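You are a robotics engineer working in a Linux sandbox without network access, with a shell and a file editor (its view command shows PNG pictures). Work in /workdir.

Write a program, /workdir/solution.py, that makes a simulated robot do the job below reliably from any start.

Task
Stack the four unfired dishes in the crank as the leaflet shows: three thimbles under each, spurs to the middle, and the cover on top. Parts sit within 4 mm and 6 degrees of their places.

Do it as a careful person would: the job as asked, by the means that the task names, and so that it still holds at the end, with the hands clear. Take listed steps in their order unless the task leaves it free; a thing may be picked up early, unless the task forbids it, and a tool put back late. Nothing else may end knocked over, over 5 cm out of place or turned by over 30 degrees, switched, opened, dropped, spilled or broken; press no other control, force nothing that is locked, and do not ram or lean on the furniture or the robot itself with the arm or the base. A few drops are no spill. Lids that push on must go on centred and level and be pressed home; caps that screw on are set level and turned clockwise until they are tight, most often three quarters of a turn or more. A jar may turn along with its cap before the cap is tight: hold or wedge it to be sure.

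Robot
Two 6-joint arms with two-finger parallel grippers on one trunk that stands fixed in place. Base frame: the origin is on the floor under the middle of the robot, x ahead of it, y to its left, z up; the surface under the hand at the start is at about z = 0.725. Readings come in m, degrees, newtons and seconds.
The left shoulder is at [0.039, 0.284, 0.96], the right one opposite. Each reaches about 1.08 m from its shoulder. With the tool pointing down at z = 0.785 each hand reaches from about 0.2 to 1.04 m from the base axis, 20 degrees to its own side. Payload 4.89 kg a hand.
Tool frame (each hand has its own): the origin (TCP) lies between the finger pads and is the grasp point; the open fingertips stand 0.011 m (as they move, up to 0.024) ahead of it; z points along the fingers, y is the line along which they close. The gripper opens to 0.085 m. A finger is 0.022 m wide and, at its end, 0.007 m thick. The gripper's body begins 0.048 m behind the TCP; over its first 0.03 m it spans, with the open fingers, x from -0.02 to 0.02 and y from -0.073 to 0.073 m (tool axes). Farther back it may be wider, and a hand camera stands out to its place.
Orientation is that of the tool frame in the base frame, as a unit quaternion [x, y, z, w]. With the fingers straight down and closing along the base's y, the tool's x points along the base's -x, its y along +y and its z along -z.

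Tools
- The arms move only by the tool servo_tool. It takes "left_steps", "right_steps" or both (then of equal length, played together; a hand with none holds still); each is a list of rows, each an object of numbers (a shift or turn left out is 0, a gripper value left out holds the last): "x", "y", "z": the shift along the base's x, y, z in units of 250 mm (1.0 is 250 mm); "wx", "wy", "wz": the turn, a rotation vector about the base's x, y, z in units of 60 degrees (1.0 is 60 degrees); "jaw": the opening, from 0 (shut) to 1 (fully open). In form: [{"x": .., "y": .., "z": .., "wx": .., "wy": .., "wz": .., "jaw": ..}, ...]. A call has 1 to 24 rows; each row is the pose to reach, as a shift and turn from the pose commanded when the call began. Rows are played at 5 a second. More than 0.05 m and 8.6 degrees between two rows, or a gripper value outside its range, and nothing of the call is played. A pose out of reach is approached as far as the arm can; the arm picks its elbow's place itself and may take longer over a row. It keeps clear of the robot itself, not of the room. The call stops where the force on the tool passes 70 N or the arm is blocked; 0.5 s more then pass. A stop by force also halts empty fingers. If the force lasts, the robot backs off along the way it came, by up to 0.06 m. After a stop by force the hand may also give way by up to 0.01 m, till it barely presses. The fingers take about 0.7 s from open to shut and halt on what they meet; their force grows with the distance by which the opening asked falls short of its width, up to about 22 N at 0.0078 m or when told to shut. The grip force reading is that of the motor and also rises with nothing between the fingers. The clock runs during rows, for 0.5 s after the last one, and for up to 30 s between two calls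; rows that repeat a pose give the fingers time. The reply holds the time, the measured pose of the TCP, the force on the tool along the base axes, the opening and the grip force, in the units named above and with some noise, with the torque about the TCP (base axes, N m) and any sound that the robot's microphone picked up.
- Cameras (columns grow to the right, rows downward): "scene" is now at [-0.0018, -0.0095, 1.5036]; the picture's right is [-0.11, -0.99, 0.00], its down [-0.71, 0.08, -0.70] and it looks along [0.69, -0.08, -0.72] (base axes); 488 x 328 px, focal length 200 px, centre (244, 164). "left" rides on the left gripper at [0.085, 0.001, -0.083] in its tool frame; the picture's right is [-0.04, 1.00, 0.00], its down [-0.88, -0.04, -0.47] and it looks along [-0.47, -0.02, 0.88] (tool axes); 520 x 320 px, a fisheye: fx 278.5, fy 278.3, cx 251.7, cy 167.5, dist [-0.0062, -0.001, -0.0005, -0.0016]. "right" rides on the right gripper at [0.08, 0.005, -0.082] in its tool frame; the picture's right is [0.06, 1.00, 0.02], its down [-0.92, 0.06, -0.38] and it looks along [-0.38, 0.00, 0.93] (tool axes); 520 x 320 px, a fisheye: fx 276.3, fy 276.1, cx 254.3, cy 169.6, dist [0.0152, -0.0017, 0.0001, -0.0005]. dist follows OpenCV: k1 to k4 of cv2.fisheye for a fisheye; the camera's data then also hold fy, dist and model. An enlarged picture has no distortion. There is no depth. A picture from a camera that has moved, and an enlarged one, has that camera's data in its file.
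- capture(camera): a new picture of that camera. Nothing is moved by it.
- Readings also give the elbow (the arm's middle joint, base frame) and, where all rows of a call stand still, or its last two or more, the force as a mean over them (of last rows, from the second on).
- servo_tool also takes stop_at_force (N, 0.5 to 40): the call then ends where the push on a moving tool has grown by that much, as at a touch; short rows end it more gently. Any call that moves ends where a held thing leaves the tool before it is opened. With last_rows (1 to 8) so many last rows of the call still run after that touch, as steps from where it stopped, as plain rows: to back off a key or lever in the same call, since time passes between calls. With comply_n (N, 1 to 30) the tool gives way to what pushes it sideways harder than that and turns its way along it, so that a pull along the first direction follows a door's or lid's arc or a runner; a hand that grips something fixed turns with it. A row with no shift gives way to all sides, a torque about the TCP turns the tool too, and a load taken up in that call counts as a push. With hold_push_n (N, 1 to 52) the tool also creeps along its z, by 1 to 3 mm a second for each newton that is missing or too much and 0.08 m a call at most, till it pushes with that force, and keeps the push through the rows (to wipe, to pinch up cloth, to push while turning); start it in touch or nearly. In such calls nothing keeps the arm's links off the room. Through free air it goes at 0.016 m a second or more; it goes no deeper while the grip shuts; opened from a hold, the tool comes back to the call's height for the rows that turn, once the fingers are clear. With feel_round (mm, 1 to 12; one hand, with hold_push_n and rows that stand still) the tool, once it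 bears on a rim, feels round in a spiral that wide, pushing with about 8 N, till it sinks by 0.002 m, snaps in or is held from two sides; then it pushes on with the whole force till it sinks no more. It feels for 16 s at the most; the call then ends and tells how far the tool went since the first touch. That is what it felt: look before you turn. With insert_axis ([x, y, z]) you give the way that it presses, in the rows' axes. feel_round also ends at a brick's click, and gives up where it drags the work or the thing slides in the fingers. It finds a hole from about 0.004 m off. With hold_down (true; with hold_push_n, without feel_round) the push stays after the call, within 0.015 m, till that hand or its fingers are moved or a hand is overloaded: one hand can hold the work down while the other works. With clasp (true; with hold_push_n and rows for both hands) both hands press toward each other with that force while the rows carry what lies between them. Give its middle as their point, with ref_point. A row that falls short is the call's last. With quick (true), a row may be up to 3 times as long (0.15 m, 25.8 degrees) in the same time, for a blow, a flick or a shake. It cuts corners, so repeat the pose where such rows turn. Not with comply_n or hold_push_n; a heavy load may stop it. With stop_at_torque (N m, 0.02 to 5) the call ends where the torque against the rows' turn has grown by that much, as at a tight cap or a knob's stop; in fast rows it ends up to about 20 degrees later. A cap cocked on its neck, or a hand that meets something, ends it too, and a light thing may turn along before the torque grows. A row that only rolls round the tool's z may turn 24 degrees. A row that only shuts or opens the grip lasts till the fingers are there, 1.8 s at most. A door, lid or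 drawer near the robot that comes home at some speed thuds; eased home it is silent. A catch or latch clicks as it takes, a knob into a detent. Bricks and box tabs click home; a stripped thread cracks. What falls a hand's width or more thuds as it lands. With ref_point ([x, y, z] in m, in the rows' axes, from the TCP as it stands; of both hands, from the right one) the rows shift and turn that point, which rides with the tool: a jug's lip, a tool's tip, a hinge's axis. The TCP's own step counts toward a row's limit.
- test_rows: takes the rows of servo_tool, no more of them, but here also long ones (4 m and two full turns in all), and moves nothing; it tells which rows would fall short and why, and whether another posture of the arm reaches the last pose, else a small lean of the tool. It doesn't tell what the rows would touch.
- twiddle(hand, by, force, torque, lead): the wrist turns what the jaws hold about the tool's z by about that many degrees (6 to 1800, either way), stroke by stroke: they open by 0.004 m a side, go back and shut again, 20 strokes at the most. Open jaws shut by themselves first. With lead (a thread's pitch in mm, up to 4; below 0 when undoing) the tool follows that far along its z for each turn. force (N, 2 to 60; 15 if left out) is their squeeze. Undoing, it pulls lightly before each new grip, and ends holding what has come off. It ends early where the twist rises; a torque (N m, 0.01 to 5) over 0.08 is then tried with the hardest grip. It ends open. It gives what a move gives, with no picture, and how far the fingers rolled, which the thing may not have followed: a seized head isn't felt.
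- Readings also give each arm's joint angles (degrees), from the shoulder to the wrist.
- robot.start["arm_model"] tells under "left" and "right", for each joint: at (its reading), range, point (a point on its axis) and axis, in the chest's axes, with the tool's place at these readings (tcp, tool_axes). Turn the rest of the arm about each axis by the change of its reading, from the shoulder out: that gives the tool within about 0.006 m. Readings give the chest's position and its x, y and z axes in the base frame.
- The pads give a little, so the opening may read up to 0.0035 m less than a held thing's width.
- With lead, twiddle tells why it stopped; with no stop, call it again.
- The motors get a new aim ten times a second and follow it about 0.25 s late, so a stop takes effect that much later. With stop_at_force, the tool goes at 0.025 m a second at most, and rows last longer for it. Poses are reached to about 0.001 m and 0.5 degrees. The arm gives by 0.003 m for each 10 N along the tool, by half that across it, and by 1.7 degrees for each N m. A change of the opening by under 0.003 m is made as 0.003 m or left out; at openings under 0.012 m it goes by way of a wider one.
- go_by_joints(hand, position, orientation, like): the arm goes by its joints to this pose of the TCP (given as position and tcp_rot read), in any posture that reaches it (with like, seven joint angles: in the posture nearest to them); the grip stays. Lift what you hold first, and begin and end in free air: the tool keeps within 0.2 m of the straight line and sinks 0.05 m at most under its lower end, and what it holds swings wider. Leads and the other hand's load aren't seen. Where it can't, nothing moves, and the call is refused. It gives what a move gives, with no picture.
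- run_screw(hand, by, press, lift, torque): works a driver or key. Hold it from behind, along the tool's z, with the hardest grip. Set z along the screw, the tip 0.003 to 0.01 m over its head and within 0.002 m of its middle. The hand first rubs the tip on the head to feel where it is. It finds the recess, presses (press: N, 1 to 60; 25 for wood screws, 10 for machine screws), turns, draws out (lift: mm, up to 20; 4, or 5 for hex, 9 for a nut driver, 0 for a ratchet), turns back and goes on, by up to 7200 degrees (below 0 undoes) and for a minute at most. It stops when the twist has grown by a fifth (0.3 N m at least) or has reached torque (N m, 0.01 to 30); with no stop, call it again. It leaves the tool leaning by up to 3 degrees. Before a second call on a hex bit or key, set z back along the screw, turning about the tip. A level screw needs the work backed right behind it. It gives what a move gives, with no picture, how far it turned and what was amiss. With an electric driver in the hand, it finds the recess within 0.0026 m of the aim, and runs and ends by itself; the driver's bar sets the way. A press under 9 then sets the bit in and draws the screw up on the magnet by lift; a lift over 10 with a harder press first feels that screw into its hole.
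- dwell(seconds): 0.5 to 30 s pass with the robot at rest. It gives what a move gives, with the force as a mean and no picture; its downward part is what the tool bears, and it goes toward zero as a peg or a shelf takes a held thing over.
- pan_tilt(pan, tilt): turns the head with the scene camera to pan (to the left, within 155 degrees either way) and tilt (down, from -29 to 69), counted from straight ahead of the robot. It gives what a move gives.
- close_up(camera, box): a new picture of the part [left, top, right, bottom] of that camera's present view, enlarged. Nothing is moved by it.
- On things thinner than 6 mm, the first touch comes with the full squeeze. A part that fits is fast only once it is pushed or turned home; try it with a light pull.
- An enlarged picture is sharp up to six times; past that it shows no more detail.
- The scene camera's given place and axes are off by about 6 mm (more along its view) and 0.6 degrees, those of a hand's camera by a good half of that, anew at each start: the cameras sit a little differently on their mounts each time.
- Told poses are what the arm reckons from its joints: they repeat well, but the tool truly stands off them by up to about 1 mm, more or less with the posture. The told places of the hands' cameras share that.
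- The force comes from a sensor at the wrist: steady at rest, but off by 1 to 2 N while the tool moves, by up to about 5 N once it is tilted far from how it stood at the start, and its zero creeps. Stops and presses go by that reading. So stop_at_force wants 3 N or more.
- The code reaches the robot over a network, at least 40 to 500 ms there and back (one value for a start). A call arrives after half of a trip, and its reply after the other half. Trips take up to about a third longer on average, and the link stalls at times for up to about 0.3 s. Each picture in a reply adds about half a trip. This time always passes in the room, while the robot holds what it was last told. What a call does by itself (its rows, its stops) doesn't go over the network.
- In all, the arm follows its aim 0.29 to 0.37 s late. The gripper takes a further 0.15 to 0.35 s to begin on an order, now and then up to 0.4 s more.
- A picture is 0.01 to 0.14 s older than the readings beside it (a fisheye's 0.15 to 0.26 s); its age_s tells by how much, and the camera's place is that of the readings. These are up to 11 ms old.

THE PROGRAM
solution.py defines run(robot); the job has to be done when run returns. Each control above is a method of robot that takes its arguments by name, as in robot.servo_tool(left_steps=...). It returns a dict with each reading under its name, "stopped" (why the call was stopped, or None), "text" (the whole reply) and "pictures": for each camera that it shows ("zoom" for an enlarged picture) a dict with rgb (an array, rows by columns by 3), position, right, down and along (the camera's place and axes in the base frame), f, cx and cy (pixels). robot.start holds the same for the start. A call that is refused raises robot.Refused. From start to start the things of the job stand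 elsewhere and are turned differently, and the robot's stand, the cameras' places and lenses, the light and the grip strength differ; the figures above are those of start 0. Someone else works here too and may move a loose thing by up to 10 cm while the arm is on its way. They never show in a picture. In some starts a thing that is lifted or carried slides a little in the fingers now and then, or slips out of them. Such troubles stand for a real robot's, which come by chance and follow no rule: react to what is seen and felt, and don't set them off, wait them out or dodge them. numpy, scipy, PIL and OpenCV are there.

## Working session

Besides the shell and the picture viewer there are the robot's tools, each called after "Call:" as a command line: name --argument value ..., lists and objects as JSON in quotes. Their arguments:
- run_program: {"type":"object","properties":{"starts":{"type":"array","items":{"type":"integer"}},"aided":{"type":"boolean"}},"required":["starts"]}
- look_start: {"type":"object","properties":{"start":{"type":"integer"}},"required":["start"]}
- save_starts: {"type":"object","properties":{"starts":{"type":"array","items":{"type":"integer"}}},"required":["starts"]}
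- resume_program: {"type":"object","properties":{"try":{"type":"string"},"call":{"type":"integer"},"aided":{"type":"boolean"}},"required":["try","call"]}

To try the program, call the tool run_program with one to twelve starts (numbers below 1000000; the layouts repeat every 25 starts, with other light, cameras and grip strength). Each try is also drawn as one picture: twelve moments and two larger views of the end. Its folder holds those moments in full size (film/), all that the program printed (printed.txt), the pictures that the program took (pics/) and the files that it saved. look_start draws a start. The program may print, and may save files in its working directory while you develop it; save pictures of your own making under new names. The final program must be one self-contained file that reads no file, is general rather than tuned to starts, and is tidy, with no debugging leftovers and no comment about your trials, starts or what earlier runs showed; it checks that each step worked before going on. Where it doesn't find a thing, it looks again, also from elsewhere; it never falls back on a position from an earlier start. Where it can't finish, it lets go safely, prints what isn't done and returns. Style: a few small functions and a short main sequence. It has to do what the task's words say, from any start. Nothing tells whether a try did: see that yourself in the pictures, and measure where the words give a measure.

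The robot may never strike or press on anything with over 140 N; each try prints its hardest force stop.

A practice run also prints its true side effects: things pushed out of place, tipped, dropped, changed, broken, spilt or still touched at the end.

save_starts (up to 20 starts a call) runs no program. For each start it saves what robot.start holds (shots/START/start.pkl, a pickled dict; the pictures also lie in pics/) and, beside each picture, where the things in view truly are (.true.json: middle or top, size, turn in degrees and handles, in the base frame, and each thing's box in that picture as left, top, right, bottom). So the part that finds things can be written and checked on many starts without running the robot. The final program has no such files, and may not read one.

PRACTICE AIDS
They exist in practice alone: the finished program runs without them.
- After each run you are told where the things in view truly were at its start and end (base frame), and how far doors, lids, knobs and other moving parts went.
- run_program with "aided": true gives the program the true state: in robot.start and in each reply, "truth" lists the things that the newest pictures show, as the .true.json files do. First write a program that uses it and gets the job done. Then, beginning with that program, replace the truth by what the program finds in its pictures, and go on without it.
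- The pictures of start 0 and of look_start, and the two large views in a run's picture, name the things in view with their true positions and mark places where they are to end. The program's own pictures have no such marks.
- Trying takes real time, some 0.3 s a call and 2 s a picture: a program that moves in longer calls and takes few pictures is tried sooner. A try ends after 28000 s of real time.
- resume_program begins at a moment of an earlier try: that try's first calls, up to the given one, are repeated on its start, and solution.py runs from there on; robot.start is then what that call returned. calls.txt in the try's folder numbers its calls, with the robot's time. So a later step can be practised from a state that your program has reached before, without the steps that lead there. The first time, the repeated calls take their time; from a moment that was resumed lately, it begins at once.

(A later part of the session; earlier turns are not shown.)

```bash
cd /workdir && ls && cat build.sh && wc -l src/* && cat src/1_parts.py src/2_vision.py
```

```text
__pycache__
build.sh
dev
mont.py
pics
runs
shots
solution.py
src
src_bak19
src_bak23
src_bak27
start0
v
#!/bin/sh
cd /workdir; if [ "$1" = final ]; then cat src/*.py > solution.py; else cat src/*.py $1 dev/rec.py > solution.py; fi; python3 -m py_compile solution.py
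  162 src/1_parts.py
  173 src/2_vision.py
  190 src/3_arm.py
  281 src/4_bench.py
  303 src/5_act.py
 1109 total
"""Loads the dish crank: four tiers of three thimbles and a dish, then the cover.

Parts are found by fitting edge models to enlarged pictures. The fingers lean, with the hand's
camera on top, which gives them reach and a view from above. Poses are 4 x 4 matrices in metres,
angles are in degrees, and the parts' shapes are in millimetres at their nominal size.
"""
import itertools
from dataclasses import dataclass

import cv2
import numpy as np
from numpy.linalg import inv, norm
from scipy import ndimage
from scipy.optimize import linear_sum_assignment
from scipy.spatial import ConvexHull
from scipy.spatial.transform import Rotation

MM = 0.001


class Mishap(Exception):
    """A step did not work."""


# ---------------------------------------------------------------- poses

def frame(x=0, y=0, z=0, heading=0, lean=0, roll=0):
    pose = np.eye(4)
    pose[:3, :3] = Rotation.from_euler("ZYX", [heading, -lean, roll], degrees=True).as_matrix()
    pose[:3, 3] = x, y, z
    return pose


def moved(pose, points):
    return np.asarray(points) @ np.swapaxes(pose[..., :3, :3], -1, -2) + pose[..., None, :3, 3]


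def nudged(pose, shift=(0, 0, 0), turn=(0, 0, 0)):
    """The pose shifted along, and turned in place about, the base's axes."""
    out = pose.copy()
    out[:3, :3] = Rotation.from_rotvec(turn, degrees=True).as_matrix() @ pose[:3, :3]
    out[:3, 3] += shift
    return out


def difference(pose, start):
    """The shift and the turn that lead from start to pose."""
    turn = Rotation.from_matrix(pose[:3, :3] @ start[:3, :3].T)
    return pose[:3, 3] - start[:3, 3], turn.as_rotvec(degrees=True)


def unit(vector):
    return vector / norm(vector, axis=-1, keepdims=True)


def apart(a, b):
    return norm(a[:2, 3] - b[:2, 3])


# ---------------------------------------------------------------- the parts

PEG_CIRCLE, BASE_TOP, TIER, PEG, SPUR_TOP = 61.1, 12.9, 30.3, 10, 7
CORNERS = PEG_CIRCLE * np.array([[1, 0], [-0.5, 0.866], [-0.5, -0.866]])


def ring(radius, z, centres=((0, 0),)):
    """A level outline at this distance round one centre or several."""
    angles = np.radians(np.arange(5, 360, 10))
    out, centres = np.c_[np.cos(angles), np.sin(angles)], np.array(centres)
    return np.c_[centres[np.argmax(out @ centres.T, 1)] + radius * out, np.full(len(out), z)]


def peg(z, centre=(0, 0)):
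    return [ring(4, z + PEG, [centre]), ring(5.9, z + 7.7, [centre]), ring(5.9, z, [centre])]


def plate_bulk(radius, top):
    return [(*corner * out, top / 2, radius + 31 * (1 - out), top / 2)
            for corner in CORNERS for out in (0.25, 0.65, 1)]


@dataclass(eq=False)
class Kind:
    name: str
    count: int
    solids: list        # convex pieces from the top down, each a list of rings from the top down
    bulk: list          # upright cylinders (x, y, z, radius, half height) to keep clear of
    sure: float         # the share of its edges by which it is known
    period: int         # the turn after which it looks the same
    grips: list = ()    # (x, y, z, heading, lean) of the middle of the pads
    width: float = 0    # between the pads
    sink: float = PEG   # how far below the tips of the pegs it sits in the crank


PADS = frame(z=15 * MM)     # the middle of the shut pads in the tool frame
LEANS = (15, 25, 35, 45)
BASE = Kind("base", 1, [*(peg(BASE_TOP, c) for c in CORNERS),
                        [ring(26.85, z, 0.991 * CORNERS) for z in (12.4, 0)]],
            plate_bulk(27, 9) + [(*c, 18, 6, 5) for c in CORNERS], 0.55, 120)
COVER = Kind("cover", 1, [[ring(12.2, 25.3), ring(12.2, 8)], *([ring(6.55, 8, [c])] for c in CORNERS),
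                          [ring(15.5, z, CORNERS) for z in (8, 0)]],
             plate_bulk(16, 8) + [(0, 0, 17, 13, 9)], 0.55, 120,
             [(0, 0, 22.5, a, lean) for a in range(0, 360, 15) for lean in LEANS], 24.4)
DISH = Kind("dish", 4, [[ring(42.7, 20)], [ring(47.65, 20), ring(46.7, 2)]],
            [(0, 0, 3, 47, 3)] + [(*spot, 3, 10) for spot in ring(45, 10)], 0.6, 15,
            [(45 * np.cos(np.radians(a)), 45 * np.sin(np.radians(a)), 21, a + side, lean)
             for a in range(0, 360, 15) for side in (-90, 90) for lean in LEANS],
            5, TIER + PEG - SPUR_TOP)
THIMBLE = Kind("thimble", 12, [peg(TIER), [ring(11.43, TIER), ring(12.3, 0)],
                               [[(x, y, SPUR_TOP) for x, y in ((11.2, -5.1), (25.7, -2), (25.7, 2), (11.2, 5.1))]]],
               [(0, 0, 12, 12.5, 12), (0, 0, 18, 12.5, 12), (0, 0, 34, 6, 6), (19, 0, 4, 7, 3)], 0.48, 360,
               [(0, 0, 24 if 45 < a % 180 < 135 else 20.5, a, lean) for a in np.arange(11.25, 360, 22.5)
                for lean in LEANS[1:]], 23.2)
FALLEN_GRIPS = [(depth - tip, 0, 21, 90 - 90 * way, way * lean) for depth in (6, 0) for way in (1, -1)
                for lean, tip in ((26, 12), (32, 12), (58, 12), (64, 11.5), (70, 11), (90, 9), (115, 11.5))]
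LOOSE_KINDS = (COVER, DISH, THIMBLE)
LEAFLET = [[np.array([(0, 210, 0), (299, 210, 0), (299, -210, 0), (0, -210, 0)]) * MM]]
DRAWN_DISHES = [(234, -56, 0), (150, 146, 0), (151, -54, 0), (65, 147, 0)]     # in steps 3, 5, 7 and 9


@dataclass(eq=False)
class Part:
    kind: Kind
    pose: np.ndarray
    size: float = 1.0
    score: float = 0.0
    colour: np.ndarray = None

    @property
    def shape(self):
        """The solids in metres. A fallen thimble's spur may point anywhere and is left out."""
        solids = self.kind.solids[:2] if self.fallen else self.kind.solids
        return [[np.array(r) * self.size * MM for r in solid] for solid in solids]

    def point(self, x=0, y=0, z=15):
        return moved(self.pose, np.array([[x, y, z]]) * self.size * MM)[0]

    @property
    def radius(self):
        return max(np.hypot(x, y) + radius for x, y, _, radius, _ in self.kind.bulk) * self.size * MM

    @property
    def fallen(self):
        return self.kind is THIMBLE and self.pose[2, 2] < 0.7

    def hulls(self):
        return [moved(self.pose, np.vstack(solid)) for solid in self.shape]

    def bulk(self, pose=None):
        return cylinders(self.pose if pose is None else pose, np.array(self.kind.bulk) * self.size * MM)

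    def grips(self):
        """Tool poses in the part's own frame."""
        return np.array([frame(*np.multiply(g[:3], self.size * MM), *g[3:], 180) @ inv(PADS)
                         for g in (FALLEN_GRIPS if self.fallen else self.kind.grips)])


def cylinders(pose, rows):
    centres = moved(pose, rows[:, :3])
    return np.concatenate([centres, np.broadcast_to(rows[:, 3:], (*centres.shape[:-1], 2))], -1)


# ---------------------------------------------------------------- vision

class Picture:
    """A pinhole picture with its edges, as complex numbers at twice the gradient's angle."""

    def __init__(self, rgb, position, axes, f, centre):
        self.rgb, self.position, self.axes, self.f, self.centre = rgb, position, axes, f, centre
        self.matrix = np.array([[f, 0, centre[0]], [0, f, centre[1]], [0, 0, 1]]) @ axes
        soft = cv2.GaussianBlur(np.sqrt(rgb.astype(np.float32) + 10), (0, 0), 0.9) / 32
        self.edge = ((cv2.Scharr(soft, -1, 1, 0) + 1j * cv2.Scharr(soft, -1, 0, 1)) ** 2).sum(2)
        self.grain = max(6 * np.median(abs(self.edge[::3, ::3])), 0.004)

    @classmethod
    def of(cls, data, shift=0):
        axes = np.array([data["right"], data["down"], data["along"]])
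        return cls(data["rgb"], data["position"] + shift, axes, data["f"], (data["cx"] - 0.5, data["cy"] - 0.5))

    def project(self, points):
        p = (points - self.position) @ self.matrix.T
        return p[..., :2] / p[..., 2:]

    def on_level(self, uv, z):
        ray = np.linalg.solve(self.matrix, [*uv, 1])
        return self.position + ray * (z - self.position[2]) / ray[2]

    def colour(self, points, share=1):
        """The hue at the darkest share of these points, as log ratios that don't depend on the exposure."""
        u, v = np.rint(self.project(points)).astype(int).clip(0, np.array(self.rgb.shape[1::-1]) - 1).T
        level = np.log(np.median(sorted(self.rgb[v, u].tolist(), key=sum)[:int(share * len(u))], 0) + 5)
        return level - level.mean()

    def square(self, middle, half, pixel, axes):
        """A square round middle as the camera would see it if it were turned to these axes."""
        n, (x, y, f) = int(2 * half / pixel), axes @ (middle - self.position) / pixel
        u, v = n / 2 - x, n / 2 - y
        fine = np.array([[3 * f, 0, 3 * u + 1], [0, 3 * f, 3 * v + 1], [0, 0, 1]]) @ axes
        rgb = cv2.warpPerspective(self.rgb, fine @ inv(self.matrix), (3 * n, 3 * n),
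                                  borderMode=cv2.BORDER_REPLICATE)
        return Picture(cv2.resize(rgb, (n, n), interpolation=cv2.INTER_AREA), self.position, axes, f, (u, v))


def outline(pic, shape, pose, hide=()):
    """Points along the shape's visible edges, and the edges' normals in the picture."""
    ahead = [hull for hull in hide if min((hull - pic.position) @ pic.axes[2]) > 0]
    masks = [ConvexHull(pic.project(hull)).equations for hull in ahead]
    margin = 0.6 + 0.4 * MM * pic.f / norm(pose[:3, 3] - pic.position)
    points, normals = [], []
    for rings in shape:
        facing = moved(inv(pose), [pic.position])[0, 2] > rings[0][0][2]
        corners, top = moved(pose, np.vstack(rings if facing else rings[::-1])), np.arange(len(rings[0]))
        hull = ConvexHull(pic.project(corners))
        a, b = np.unique(np.sort(np.r_[hull.simplices, np.c_[top, np.roll(top, 1)]]), axis=0).T
        sides = (hull.points[b] - hull.points[a]) @ [1, 1j]
        ends = np.r_[0, np.cumsum(abs(sides))]
        share, k = np.modf(np.interp(np.arange(1, ends[-1], 2), ends, range(len(ends))))
        k = k.astype(int)
        along = corners[a[k]] + share[:, None] * (corners[b[k]] - corners[a[k]])
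        uv = pic.project(along)
        seen = ((uv > 2) & (uv < np.array(pic.rgb.shape[1::-1]) - 3)).all(1)
        for mask in masks:
            seen &= (uv @ mask[:, :2].T + mask[:, 2]).max(1) > margin
        points.append(along[seen])
        normals.append((1j * sides[k] / abs(sides[k]))[seen])
        masks.append(hull.equations)
    return np.vstack(points), np.concatenate(normals)


def match(pic, shape, guesses, span, hide=(), detail=80, keep=3):
    """The best (pose, score) pairs that lie within span of one of the guesses, on its level.

    For a wide span the view is turned straight down, so that the shape has one size all over it.
    """
    corners = moved(np.array(guesses), np.vstack([r for solid in shape for r in solid]))
    middle = corners.mean((0, 1))
    radius = norm(corners - middle, axis=2).max()
    pixel = max(radius / detail, norm(middle - pic.position) / pic.f)
    half = int(1.7 * radius / pixel)
    view = pic.square(middle, span + (half + 1) * pixel, pixel, np.diag([1, -1, -1]) if span > 0.05 else pic.axes)
    strength = abs(view.edge) + 1e-9
    crisp = np.maximum(strength - cv2.GaussianBlur(strength, (0, 0), 2), 0)
    field = view.edge / strength * crisp / (crisp + view.grain + 0.2 * strength)
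    field = cv2.GaussianBlur(np.dstack([field.real, field.imag]).astype(np.float32), (0, 0), 0.7)
    scores = []
    for guess in guesses:
        points, normals = outline(view, shape, guess, hide)
        u, v = np.rint(view.project(points) - view.project(middle) + half).astype(int).clip(0, 2 * half).T
        template = np.zeros((2 * half + 1, 2 * half + 1, 2), np.float32)
        np.add.at(template, (v, u), np.c_[(normals ** 2).real, (normals ** 2).imag] / np.sqrt(len(u) + 1))
        scores.append(cv2.matchTemplate(field, template, cv2.TM_CCORR))
    scores = np.array(scores)
    peaks = sorted(np.argwhere(scores == ndimage.maximum_filter(scores, (3, 9, 9))), key=lambda p: -scores[tuple(p)])
    return [(nudged(guesses[k], view.on_level((u + half, v + half), middle[2]) - middle), scores[k, v, u])
            for k, v, u in peaks[:keep]]


def nearest_edges(pic, points, normals, reach):
    """How many pixels along its normal each point's edge lies, and how clear that edge is (0 to 1)."""
    steps = np.arange(-int(reach) - 2, int(reach) + 3)
    at = (pic.project(points) @ [1, 1j])[:, None] + normals[:, None] * steps
    edge = ndimage.map_coordinates(pic.edge, [at.imag, at.real], order=1)
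    edge = np.sqrt(np.maximum((edge * normals[:, None].conj() ** 2).real, 0) / pic.grain)
    before, here, after, steps = edge[:, :-2], edge[:, 1:-1], edge[:, 2:], steps[1:-1]
    offset = steps + ((after - before) / np.maximum(4 * here - 2 * before - 2 * after, 1e-6)).clip(-1, 1)
    peak = here * ((here >= before) & (here > after))
    best = np.arange(len(peak)), np.argmax(peak / (peak + 3) / (1 + (steps / reach) ** 2), 1)
    return offset[best], peak[best] ** 2 / (peak[best] ** 2 + 1)


def fit(pic, shape, guess, slack, hide=()):
    """Pulls the shape onto the picture's edges. Returns its pose and the share of its edges found.

    Each row of slack is a way it may move: a likely shift (mm) along and turn about the base's axes.
    """
    pose, total, slack = guess, np.zeros(6), slack * [MM, MM, MM, 1, 1, 1]
    extent = np.ptp(pic.project(moved(pose, np.vstack([solid[0] for solid in shape]))), axis=0).max()
    for share in (0.03, 0.024, 0.018, 0.012, 0.008, 0.008):
        reach = max(share * extent, 2.5)
        points, normals = outline(pic, shape, pose, hide)
        if len(points) < 25:
            return guess, 0
        offset, weight = nearest_edges(pic, points, normals, reach)
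        weight /= 1 + (2 * offset / reach) ** 4
        motions = slack[:, None, :3] + np.cross(np.radians(slack[:, None, 3:]), points - pose[:3, 3])
        flow = pic.project(points + 0.01 * motions) - pic.project(points)
        slope = (100 * flow @ [1, 1j] * normals.conj()).real
        total += np.linalg.solve(slope * weight @ slope.T + 4 * np.eye(6), slope @ (weight * offset) - 4 * total)
        pose = nudged(guess, *np.split(total @ slack, 2))
    return pose, weight.mean()


DOUBTFUL, FOUND, CLEAR = 0.5, 0.56, 0.63     # shares of a shape's edges
RESTING, FREE = np.diag([5, 5, 0.5, 0, 0, 5]), np.diag([3, 3, 3, 3, 3, 3])


def all_turns(kind, pose):
    """The pose, turned about its middle: round the upright or, a dish that isn't level, tilted either way."""
    middle = moved(pose, [(0, 0, 15 * MM)])[0]
    if kind is DISH:
        tilts = range(-18, 19, 6) if pose[2, 2] < 0.999 else [0]
        turns = itertools.product([0], tilts, tilts)
    else:
        turns = [(turn, 0, 0) for turn in range(-kind.period // 2, kind.period // 2, 3)]
    return [frame(*middle, *turn) @ frame(*-middle) @ pose for turn in turns]


def stances(kind, tumbled):
    """How a part may rest on a level: as it should, or after a fall."""
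    if not tumbled:
        return [frame()] if kind is THIMBLE else all_turns(kind, frame())
    if kind is THIMBLE:
        return [frame(0, 0, 12 * MM, turn, -91.5) @ frame(z=-15 * MM) for turn in range(0, 360, 10)]
    return [frame(0, 0, 46 * MM * np.sin(np.radians(tilt)), turn, tilt)
            for tilt in range(6, 90, 6) for turn in np.linspace(0, 360, 6 + tilt // 2, endpoint=False)]


def locate(pic, shape, guesses, span, slack, hide=()):
    """The shape's likeliest pose within span of the guesses, and the share of its edges found."""
    rough = match(pic, shape, guesses, span, hide)
    fits = [fit(pic, shape, pose, slack, hide) for pose, _ in rough]
    return fits[np.argmax([first[1] * second[1] for first, second in zip(rough, fits)])]


def turn_to_spur(pic, shape, pose, hide):
    """A standing thimble's pose, turned to where the edges of its spur alone show best."""
    body = [moved(pose, np.vstack(solid)) for solid in shape[:2]]

    def evidence(turned):
        offset, weight = nearest_edges(pic, *outline(pic, shape[2:], turned, hide + body), 2.5)
        return sum(weight ** 3 / (1 + (offset / 2) ** 4) - 0.3)

    return max(all_turns(THIMBLE, pose), key=evidence)
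```

```bash
cd /workdir && cat src/3_arm.py src/4_bench.py
```

```text
# ---------------------------------------------------------------- the arms

OPEN = 0.085


def finger_tip(opening):
    """How far (mm) the fingertips stand ahead of the TCP."""
    return np.interp(opening, [0.025, 0.045, 0.06, OPEN], [23.8, 21.7, 19.3, 11.2])


def lean_of(tool):
    """How far the fingers lean from the vertical, with the camera on top."""
    return np.degrees(np.arctan2(tool[..., 2, 0], -tool[..., 2, 2]))


def hand_bulk(opening):
    """Cylinders in the tool frame that cover the fingers, the gripper, its camera and the wrist."""
    y, tip = opening / MM / 2, finger_tip(opening)
    finger = [(7, y + 4, tip - 4, 4), (4, y + 7, tip - 14, 7), (4, y + 8, tip - 27, 8),
              (5, y + 11, tip - 45, 12), (0, y + 24, tip - 56, 14), (0, 20, -65, 20), (0, 53, -65, 20)]
    balls = {(a * x, b * y, z, r) for x, y, z, r in finger for a in (-1, 1) for b in (-1, 1)}
    balls |= {(0, 0, -100, 40), (0, 0, -140, 42), (0, 0, -190, 45), (0, 0, -242, 60), (65, 0, -95, 28)}
    return np.array([(*ball, ball[3]) for ball in sorted(balls)]) * MM


def open_pads():
    """The light sides and the inner faces of the fully open pads, as a shape in the tool frame."""
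    side = [(11, 44, -25.9), (11, 44, 8.4), (11, 49.2, 8.4), (11, 49.2, -25.9)]
    face = [(x, 42.6, z) for x, z in ((11, -25.9), (11, 8.2), (8, 11.2), (-8, 11.2), (-11, 8.2), (-11, -25.9))]
    return [[np.array(corners) * [1, sign, 1] * MM] for corners in (side, face) for sign in (-1, 1)]


class Arm:
    def __init__(self, robot, side):
        self.robot, self.side, self.reply = robot, side, robot.start
        self.sign = 1 if side == "left" else -1
        self.held = self.hold = None    # the part in the fingers, and its pose in the tool frame
        self.origin = None              # where that part was taken from
        model = robot.start["arm_model"][side]
        joints, across = np.array(model["point"]), np.array(model["axis"][1])
        self.root = joints[0] + robot.start["chest position"]
        self.offset = (joints[0] - joints[6]) @ across
        self.upper, self.fore = norm(np.cross(np.diff(joints[2:5], axis=0), across), axis=1)
        self.wrist, self.hand = abs(np.array(model["axis"][5:]) @ (model["tcp"] - joints[5]))
        self.lens = robot.start["pictures"][side]
        self.eye = moved(inv(self.pose), [self.lens["position"]])[0]
        self.eye_axes = np.array([self.lens[k] for k in ("right", "down", "along")]) @ self.pose[:3, :3]
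        self.eye_error, self.calibrated = np.zeros(3), False

    @property
    def pose(self):
        pose = frame(*self.reply[self.side + "_position"])
        pose[:3, :3] = Rotation.from_quat(self.reply[self.side + "_tcp_rot"]).as_matrix()
        return pose

    @property
    def opening(self):
        return self.reply[self.side + "_gripper_width"]

    def bearing(self, points):
        """The heading of the arm's plane when it passes through these points."""
        x, y = points[..., 0] - self.root[0], points[..., 1] - self.root[1]
        return np.degrees(np.arctan2(y, x) + np.arcsin((self.offset / np.hypot(x, y)).clip(-1, 1)))

    def twist(self, poses):
        """How far the tool's heading is from the arm's; the last joint can't pass through 0 or 360."""
        return (np.degrees(np.arctan2(poses[..., 1, 0], poses[..., 0, 0])) - self.bearing(poses[..., :3, 3])) % 360

    def posture(self, poses):
        """For each tool pose: the reach to spare, the wrist's turn to spare, the forearm's cylinders."""
        x, z = poses[:, :3, 0], poses[:, :3, 2]
        centre = poses[:, :3, 3] - self.hand * z
        bearing = np.radians(self.bearing(centre))
        out = np.c_[np.cos(bearing), np.sin(bearing), 0 * bearing]
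        across = np.cross([0, 0, 1], out)
        link = unit(np.cross(z, across))
        span = centre - self.wrist * link + self.offset * across - self.root
        length = norm(span, axis=1, keepdims=True)
        cosine = ((self.upper ** 2 + length ** 2 - self.fore ** 2) / (2 * self.upper * length)).clip(-1, 1)
        elbow = (span * cosine + np.cross(span, across) * np.sqrt(1 - cosine ** 2)) * self.upper / length
        limb = [span - share * self.offset * across for share in (1, 0.5)]
        limb = np.stack(limb + [span + share * (elbow - span) for share in (0, 0.2, 0.4, 0.6)], 1) + self.root
        roll = np.degrees(np.arccos((x * link).sum(1).clip(-1, 1)))
        fold = self.sign * np.degrees(np.arcsin((z * across).sum(1).clip(-1, 1)))    # toward the forearm
        return (self.upper + self.fore - length[:, 0], np.min([roll - 5, 56 - fold, 80 + fold], 0),
                np.pad(limb, ((0, 0), (0, 0), (0, 2)), constant_values=0.058))

    def route(self, stops, pace=0.03):
        """Poses a row apart through the stops; the tool turns the way that its last joint allows."""
        keys, rows = [], []
        for pose in stops:
            _, pitch, roll = Rotation.from_matrix(pose[:3, :3] * [1, -1, -1]).as_euler("ZYX", degrees=True)
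            keys.append(np.r_[pose[:3, 3], self.twist(pose), -pitch, roll + 180])
        for a, b in zip(keys, keys[1:]):
            turn = norm((b - a)[3:]) + abs(self.bearing(b) - self.bearing(a))
            rows += list(np.linspace(a, b, int(max(norm((b - a)[:3]) / pace, turn / 7)) + 2)[1:])
        return np.array([frame(*row[:3], row[3] + self.bearing(row), *row[4:]) for row in rows])

    def drawn_in(self, poses, spare=0.01):
        """The poses, brought toward the shoulder where they have less reach than this to spare."""
        poses = np.array(poses)
        for _ in range(2):
            inward = self.root[:2] - poses[:, :2, 3]
            short = np.maximum(spare - self.posture(poses)[0], 0)
            poses[:, :2, 3] += inward * (short / norm(inward, axis=1))[:, None]
        return poses

    def play(self, poses, jaw=None, **options):
        """Plays the poses and lets the arm come to rest. Returns why it was stopped, if it was."""
        for first in range(0, len(poses), 22):
            rows = []
            for pose in poses[first:first + 22]:
                shift, turn = difference(pose, self.pose)
                rows.append(dict(zip(("x", "y", "z", "wx", "wy", "wz"), np.r_[shift / 0.25, turn / 60].tolist())))
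            if jaw is not None:
                rows[0]["jaw"] = float(jaw / OPEN)
            self.reply = self.robot.servo_tool(**{self.side + "_steps": rows + rows[-1:] * 2}, **options)
            if self.held:
                self.held.pose = self.pose @ self.hold
            if self.reply["stopped"]:
                return self.reply["stopped"]
            shift, turn = difference(pose, self.pose)
            if norm(shift) > 6 * MM or norm(turn) > 2.5:
                return "it fell short"
        return None

    def follow(self, poses, **options):
        stopped = self.play(poses, **options)
        if stopped:
            raise Mishap(f"the {self.side} hand did not get there: {stopped}")

    def move(self, *stops, pace=0.02, **options):
        self.follow(self.route([self.pose, *stops], pace), **options)

    def descend(self, pose, heights, pace=0.005, **options):
        """Comes down over the pose in stages; each takes out the error that the one before left.

        The wrist is not turned, so that the play in its joints stays as it is.
        """
        point = (self.hold if self.held else PADS)[:3, 3]
        for height in heights:
            x, y, z = (moved(pose, [point]) - moved(self.pose, [point]))[0] + [0, 0, height]
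            stopped = self.play([frame(x, y, step) @ self.pose for step in np.linspace(0, z, int(abs(z) / pace) + 2)[1:]],
                                **options)
            if stopped:
                return stopped
        return None

    def jaws(self, opening):
        self.play([self.pose] * 3, jaw=opening)

    def viewpoint(self, point, distance, twist):
        """A pose within reach from which the camera looks down at the point, with about this twist."""
        turns, leans = np.array(list(itertools.product(range(20, 341, 5), (28, 36, 44)))).T
        poses = np.array([frame(0, 0, 0, self.bearing(point) + turn, lean, 180) for turn, lean in zip(turns, leans)])
        poses[:, :3, 3] = point - poses[:, :3, :3] @ (self.eye + distance * self.eye_axes[2])
        short = np.maximum(0.02 - self.posture(poses)[0], 0)
        return self.drawn_in(poses)[np.argmin(abs(turns - twist) / 30 + leans / 8 + 50 * short)]

    def picture(self, point, radius):
        """An enlarged picture of what lies within radius of the point, or None if it is out of view."""
        ray = self.eye_axes @ (moved(inv(self.pose), [point])[0] - self.eye)
        off_axis, f = norm(ray[:2]) + 1e-9, self.lens["f"]
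        middle = ray[:2] / off_axis * np.arctan2(off_axis, ray[2]) * f + [self.lens["cx"], self.lens["cy"]]
        half = max(f * np.arctan(radius / norm(ray)), 44)
        box = np.clip([middle - half, middle + half], 0, self.lens["rgb"].shape[1::-1])
        if min(box[1] - box[0]) < half:
            return None
        reply = self.robot.close_up(camera=self.side, box=box.ravel().tolist())
        return Picture.of(reply["pictures"]["zoom"], self.pose[:3, :3] @ self.eye_error)

    def hulls(self):
        """The convex pieces of the gripper that stand in its camera's view."""
        y, tip = self.opening / MM / 2, finger_tip(self.opening)
        finger = [(11.3, y, tip), (11.3, y + 7.5, tip), (8, y + 14, tip - 6), (11.3, y, tip - 40), (11.3, y + 18, tip - 40)]
        links = [(14, y, tip - 37), (14, y + 22, tip - 37), (20, 5, -75), (20, 75, -75), (20, y + 40, tip - 55)]
        return [moved(self.pose, np.r_[piece, np.multiply(piece, [-1, 1, 1])] * [1, sign, 1] * MM)
                for piece in (finger, links) for sign in (-1, 1)]

    def calibrate(self):
        """Finds where the camera truly sits from where it sees the open pads, unless that is known."""
        if self.calibrated:
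            return
        pic, guesses = self.picture(self.pose[:3, 3], 0.07), [frame(z=z * MM) @ self.pose for z in range(-20, 21)]
        pose, score = locate(pic, open_pads(), guesses, 0.016, np.diag([5, 5, 5, 0, 0, 0]))
        if score > FOUND:
            self.eye_error = -(inv(self.pose) @ pose)[:3, 3]
            self.eye, self.calibrated = self.eye + self.eye_error, True


# ---------------------------------------------------------------- what is where

BENCH = (0.46, -0.72), (1.18, 0.72)     # the corners of what is searched


class Bench:
    def __init__(self, robot):
        self.robot = robot
        self.arms = [Arm(robot, "left"), Arm(robot, "right")]
        self.height, self.size = 0.725, 1.0     # both are measured before anything is touched
        self.scene_error = np.zeros(3)
        self.base = self.leaflet = self.area = None
        self.loose, self.stacked = [], []
        self.misses = []                        # points where a closer look showed nothing
        self.tried = []                         # tool poses already tried for the present seat

    def missing(self):
        kinds = [part.kind for part in self.stacked + self.loose]
        return [kind for kind in LOOSE_KINDS if kinds.count(kind) < kind.count]

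    def in_crank(self, parts):
        return [p for p in parts if apart(p.pose, self.base.pose) < 0.075 and p.point()[2] > self.height + 0.02]

    def clearance(self, arm, poses, opening, ignore=None):
        """The least gap (0.03 at most) between the arm, with what it holds, and other things, at each pose."""
        body = np.concatenate([cylinders(poses, hand_bulk(opening)), arm.posture(poses)[2]], 1)
        gaps = np.where((body[..., 2] - 1.3 * body[..., 4] > self.height).all(1), 0.03, -1)
        if arm.held not in (None, ignore):
            body = np.concatenate([body, arm.held.bulk(poses @ arm.hold)], 1)
        if self.leaflet is not None:
            local = moved(inv(self.leaflet), body[..., :3])
            off_sheet = norm(local - local.clip([0, -0.22, -0.1], [0.3, 0.22, 0.01]), axis=2)
            gaps = np.minimum(gaps, (off_sheet - body[..., 3]).min(1))
        for part in [self.base, *self.stacked, *self.loose]:
            if part not in (None, ignore, arm.held):
                x, y, z, radius, half = part.bulk().T
                near = (body[..., 2] - body[..., 4] < max(z + half) + 0.03) & (
                    norm(body[..., :2] - part.pose[:2, 3], axis=2) - body[..., 3] < 0.12)
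                close = body[near][:, None]
                beside = np.hypot(close[..., 0] - x, close[..., 1] - y) - close[..., 3] - radius
                above = close[..., 2] - close[..., 4] - z - half
                np.minimum.at(gaps, near.nonzero()[0], np.maximum(beside, above).min(1))
        return gaps

    def seat(self, kind, tier, corner=0):
        """Where a part of this kind belongs in the crank."""
        scale, z = self.size * MM, BASE_TOP + tier * TIER
        if kind is THIMBLE:
            return self.base.pose @ frame(*CORNERS[corner] * scale, z * scale, 120 * corner + 180)
        return self.base.pose @ frame(z=(z + SPUR_TOP * (kind is DISH)) * scale)


def travel(bench, arm, goal, jaw=None):
    """Takes the hand to goal, no higher than it needs to pass over everything."""
    lowest = (min if arm.held else max)(arm.pose[2, 3], goal[2, 3])
    unfolded = [pose @ frame(lean=max(lean_of(pose) - max(LEANS), 0)) for pose in (arm.pose, goal)]
    for level in lowest + np.arange(0, 0.32, 0.02):
        ends = arm.drawn_in([frame(z=max(level - pose[2, 3], 0)) @ pose for pose in unfolded])
        way = arm.route(ends, 0.025)
        from_end = np.minimum(np.arange(len(way)), np.arange(len(way))[::-1])
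        way = [ends[0], *arm.drawn_in(way, np.minimum(0.01 + 0.005 * from_end, 0.08))]
        if bench.clearance(arm, arm.route(way, 0.01), max(arm.opening, jaw or 0)).min() > 0.012:
            return arm.follow(arm.route([arm.pose, *way, goal], 0.03), jaw=jaw)
    raise Mishap(f"the {arm.side} hand has no free way")


def raised_clear(bench, arm, pose, opening):
    """The tool pose, raised as far as it takes for the hand to be clear of everything."""
    while bench.clearance(arm, pose[None], opening)[0] < 0.012 and pose[2, 3] < bench.height + 0.3:
        pose = arm.drawn_in([frame(z=0.01) @ pose])[0]
    return pose


def park(bench, but=None):
    """Takes the hands out to the sides, clear of the work and of the head's view."""
    for arm in bench.arms:
        spot = np.array([0.33, 0.68 * arm.sign, 0.98])
        if arm is not but and norm(arm.pose[:3, 3] - spot) > 0.02:
            travel(bench, arm, frame(*spot, arm.bearing(spot) + arm.twist(arm.pose), 0, 180))


def look_down(bench, point, distance, arm=None, tool=None):
    """Brings a camera over the point: the arm's, turned like tool, or the nearer one. Returns the arm."""
    arm = arm or min(bench.arms, key=lambda a: norm(point - a.root))
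    park(bench, but=arm)
    twist = 180 + 150 * arm.sign if tool is None else arm.twist(tool)
    travel(bench, arm, raised_clear(bench, arm, arm.viewpoint(point, distance, twist), OPEN), OPEN)
    arm.calibrate()
    return arm


def panorama(bench, corners):
    """One sharp picture of the head's view between these points, put together from enlarged ones."""
    whole = Picture.of(bench.robot.capture(camera="scene")["pictures"]["scene"], bench.scene_error)
    tile, limit, zoom = np.array([90, 60]), np.array(whole.rgb.shape[1::-1]), 1100 / whole.f
    uv = whole.project(np.array(corners))
    low = uv.min(0).clip(0, limit - tile)
    high = uv.max(0).clip(low + tile, limit)
    centre = (whole.centre - low) * zoom
    matrix = np.array([[1100, 0, centre[0]], [0, 1100, centre[1]], [0, 0, 1]]) @ whole.axes
    rgb = np.zeros((*((high - low - 1) * zoom).astype(int)[::-1], 3), np.float32)
    counts = np.ceil((high - low - 4) / (tile - 4)).astype(int)
    for corner in itertools.product(*map(np.linspace, low, high - tile, counts)):
        reply = bench.robot.close_up(camera="scene", box=np.r_[corner, corner + tile].round(2).tolist())
        piece = Picture.of(reply["pictures"]["zoom"])
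        layer = cv2.warpPerspective(np.dstack([piece.rgb + 1.0, np.ones(piece.edge.shape)]),
                                    matrix @ inv(piece.matrix), rgb.shape[1::-1])
        inside = layer[..., 3] > 0.999
        both = inside & (rgb[..., 0] > 0)
        gain = np.median(rgb[both] / layer[both, :3], 0) if both.any() else 1
        rgb[inside] = layer[inside, :3] * gain
    return Picture(rgb, whole.position, whole.axes, 1100, centre)


def candidates(pic, kind, size, level, region, tumbled=False):
    """What looks roughly like a part of this kind that rests on this level within the region, the best first."""
    ways = np.array(stances(kind, tumbled))
    shape, rough, parts = Part(kind, ways[0], size).shape, [], []
    span = (0.045 if pic.position[2] < level + 0.5 else 0.09) * (1 if tumbled or kind is THIMBLE else 2)
    for x, y in itertools.product(*(np.arange(low + span, high, 2 * span) for low, high in zip(*region))):
        facing = ways[:, :3, 2] @ unit(pic.position - (x, y, level)) > 0.2
        body, poses = (shape[:2], ways) if kind is THIMBLE else (shape, ways[facing])
        rough += match(pic, body, frame(x, y, level) @ poses, span + 0.003, detail=28, keep=12)
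    for pose, _ in sorted(rough, key=lambda found: -found[1])[:200]:
        if sum(apart(pose, other.pose) < 0.02 for other in parts) <= tumbled:
            parts.append(Part(kind, pose, size))
    return parts


def examine(pic, part, slack):
    """Gives a candidate its exact pose, its score, and its colour against what it stands on."""
    part.pose, part.score = locate(pic, part.shape, all_turns(part.kind, part.pose), 0.004, slack)
    inside, around = (pic.colour(moved(part.pose, circle * MM)) for circle in (ring(20, 15), ring(75, 0)))
    part.colour = inside - around
    return part


def is_new(bench, pic, part, known):
    """Whether a candidate is neither one of the known parts nor a drawing on the leaflet."""
    _, across, ahead = moved(inv(bench.leaflet), [part.point()])[0]
    ray = unit(part.point() - pic.position)
    gaps = [norm(np.cross(other.point() - pic.position, ray)) for other in known if other.kind is part.kind]
    return min(gaps, default=1) > 0.018 and (ahead > 0.012 or abs(across) > 0.24)


def recognise(bench, pic, floors):
    """The missing parts that seem to rest on these (level, region) floors, the clearest first."""
    known, found = bench.stacked + bench.loose, []
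    for kind, tumbled, (level, region) in itertools.product(LOOSE_KINDS, (False, True), floors):
        sought = kind.count - sum(part.kind is kind for part in known)
        if sought and not (tumbled and kind is COVER):
            rough = candidates(pic, kind, bench.size, level, region, tumbled)
            for part in [p for p in rough if is_new(bench, pic, p, known)][:2 * sought + 6]:
                examine(pic, part, FREE if tumbled else RESTING)
                part.score -= 0.05 * tumbled + 0.1 * sum(norm(part.point() - miss) < 0.015 for miss in bench.misses)
                found.append(part)
    return sorted((part for part in found if part.score > DOUBTFUL), key=lambda part: -part.score)


def take_stock(bench, parts):
    """Adds these to the loose parts until all are there, none twice, and doubtful ones after a closer look."""
    for part in parts:
        others = [p for p in bench.loose if p.kind in (part.kind, COVER)]
        twice = any(norm(p.point() - part.point()) < 0.8 * part.radius for p in others)
        if part.kind in bench.missing() and not twice and (part.score > CLEAR or look_at(bench, part)):
            bench.loose.append(part)


def overview(bench):
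    park(bench)
    return panorama(bench, [(x, y, bench.height) for x, y in itertools.product(*zip(*BENCH))])


def search(bench, x, y, raised=()):
    """If a part is missing, looks round a spot with a hand's camera: on the bench and at the raised levels."""
    spot, square = np.array([x, y, np.mean([bench.height, *raised])]), np.array([[-0.09], [0.09]])
    pic = bench.missing() and look_down(bench, spot, 0.38).picture(spot, 0.2)
    if pic:
        floors = [(bench.height, spot[:2] + 2 * square)] + [(level, spot[:2] + square) for level in raised]
        take_stock(bench, recognise(bench, pic, floors))


def survey(bench):
    """Finds the loose parts. Those that can't be seen now, as behind the stack, stay where last seen."""
    pic = overview(bench)
    before, bench.loose = bench.loose, bench.in_crank(bench.loose)
    found = recognise(bench, pic, [(bench.height, BENCH)])
    take_stock(bench, [part for part in found if part.score > CLEAR] + before + found)
    for x, y in itertools.product((0.93, 0.65), (0, -0.3, 0.3)):
        search(bench, x, y)


def read_leaflet(bench):
    """Finds the leaflet, which stands behind the base. Returns the colours of its dishes, step by step."""
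    park(bench)
    pose = frame(*bench.base.pose[:3, 3] + [0.16, 0, 0], lean=60)
    pic = panorama(bench, moved(pose, list(itertools.product((-0.1, 0.4), (-0.46, 0.46), [0]))))
    blank = cv2.morphologyEx(pic.rgb, cv2.MORPH_CLOSE, np.ones((5, 5)))     # without the printed lines
    blank = Picture(blank, pic.position, pic.axes, pic.f, pic.centre)
    for span in (0.22, 0.05, 0.02):
        feet = [pic.on_level(pic.project(pose[:3, 3]), bench.height + z * MM) for z in range(-24, 41, 8)]
        guesses = [frame(*foot, turn, lean=60) for foot in feet for turn in range(-20, 21, 2)]
        pose, score = locate(blank, LEAFLET, guesses, span, np.diag([10, 10, 10, 2, 2, 5]))
    if score < CLEAR:
        raise Mishap("the leaflet is not to be seen")
    bench.leaflet = nudged(pose, pic.on_level(pic.project(pose[:3, 3]), bench.height) - pose[:3, 3])
    window = np.array(list(itertools.product(range(-13, 14), range(-18, 19), [0])))
    return np.array([pic.colour(moved(pose, (window + spot) * MM), 0.4) for spot in DRAWN_DISHES])


def sight(bench, arm, part, span, slack, guesses=None, around=None, any_turn=False):
    """The part's pose as the hand's camera sees it, or None if it isn't within span of where it was."""
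    pic = arm.picture(*(around or (part.point(), part.radius + span + 0.005)))
    if pic is None:
        return None
    above = [p for p in bench.stacked if p.pose[2, 3] > part.pose[2, 3] + 4 * MM]
    hide = arm.hulls() + [hull for p in [arm.held, *above] if p not in (None, part) for hull in p.hulls()]
    guesses = guesses or [part.pose]
    if any_turn:
        guesses = [pose for guess in guesses for pose in all_turns(part.kind, guess)]
    pose, score = locate(pic, part.shape, guesses, span, slack, hide)
    if any_turn and part.kind is THIMBLE and not part.fallen:
        pose, score = fit(pic, part.shape, turn_to_spur(pic, part.shape, pose, hide), slack, hide)
    return pose if score > part.kind.sure else None


def look_at(bench, part, arm=None, tool=None):
    """Measures from close by how the part lies. Returns whether it is there."""
    arm = look_down(bench, part.point(), 0.16 + 0.8 * part.radius, arm, tool)
    rises = [z * MM for z in range(-18, 19, 6) if part.pose[2, 3] + z * MM > bench.height - 4 * MM or z == 0]
    pose = sight(bench, arm, part, 0.018, FREE, [frame(z=z) @ part.pose for z in rises], any_turn=True)
    if pose is None:
        bench.misses.append(part.point())
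    else:
        part.pose, part.score = pose, 1
    return pose is not None


def find_base(bench):
    """Finds the base and looks at it from two heights, which gives the parts' size and the bench's height."""
    pic = overview(bench)
    rough = [p for size in np.arange(0.94, 1.07, 0.02) for p in candidates(pic, BASE, size, bench.height, BENCH)[:6]]
    base = max((examine(pic, part, RESTING) for part in rough), key=lambda part: part.score)
    line = unit(base.pose[:3, 3] - pic.position)
    eyes, rays = [], []
    for distance, span in ((0.36, 0.1), (0.36, 0.02), (0.21, 0.02)):
        arm = look_down(bench, base.point(), distance)
        guesses = [nudged(base.pose, (0, 0, k * distance / 60), (0, 0, turn)) for k in range(-4, 5) for turn in (-2, 0, 2)]
        base.pose = sight(bench, arm, base, span, np.diag([10, 10, 10, 0, 0, 5]), guesses)
        if base.pose is None:
            raise Mishap("the base is not to be seen")
        eyes.append(moved(arm.pose, [arm.eye])[0])
        rays.append(base.pose[:3, 3] - eyes[-1])
    factor = (eyes[1] - eyes[2]) @ (rays[2] - rays[1]) / norm(rays[2] - rays[1]) ** 2
    base.pose[:3, 3], base.size = eyes[2] + factor * rays[2], base.size * factor
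    bench.base, bench.size, bench.height = base, base.size, base.pose[2, 3]
    bench.scene_error += np.cross(line, np.cross(base.pose[:3, 3] - pic.position, line))


def look_over(bench):
    """Finds everything, from other sides if need be. Returns the dishes' colours from the bottom up."""
    for arm in bench.arms:
        arm.calibrate()
    pan, tilt = bench.robot.start["head pan, tilt"]
    for aside in (15, -15, 0):
        try:
            find_base(bench)
            drawn = read_leaflet(bench)
            survey(bench)
            if DISH in bench.missing():
                raise Mishap("a dish is not to be seen")
            bench.area = ConvexHull([part.point()[:2] for part in [bench.base, *bench.loose]]).equations
            real = np.array([part.colour for part in bench.loose if part.kind is DISH])
            unlike = norm((drawn - drawn.mean(0))[:, None] - (real - real.mean(0)), axis=2)
            return real[linear_sum_assignment(unlike ** 2)[1]]
        except Mishap as trouble:
            print(f"{trouble}; looking again")
            bench.robot.pan_tilt(pan=pan + aside, tilt=tilt)
    raise Mishap("the parts and the leaflet are not all to be found")
```

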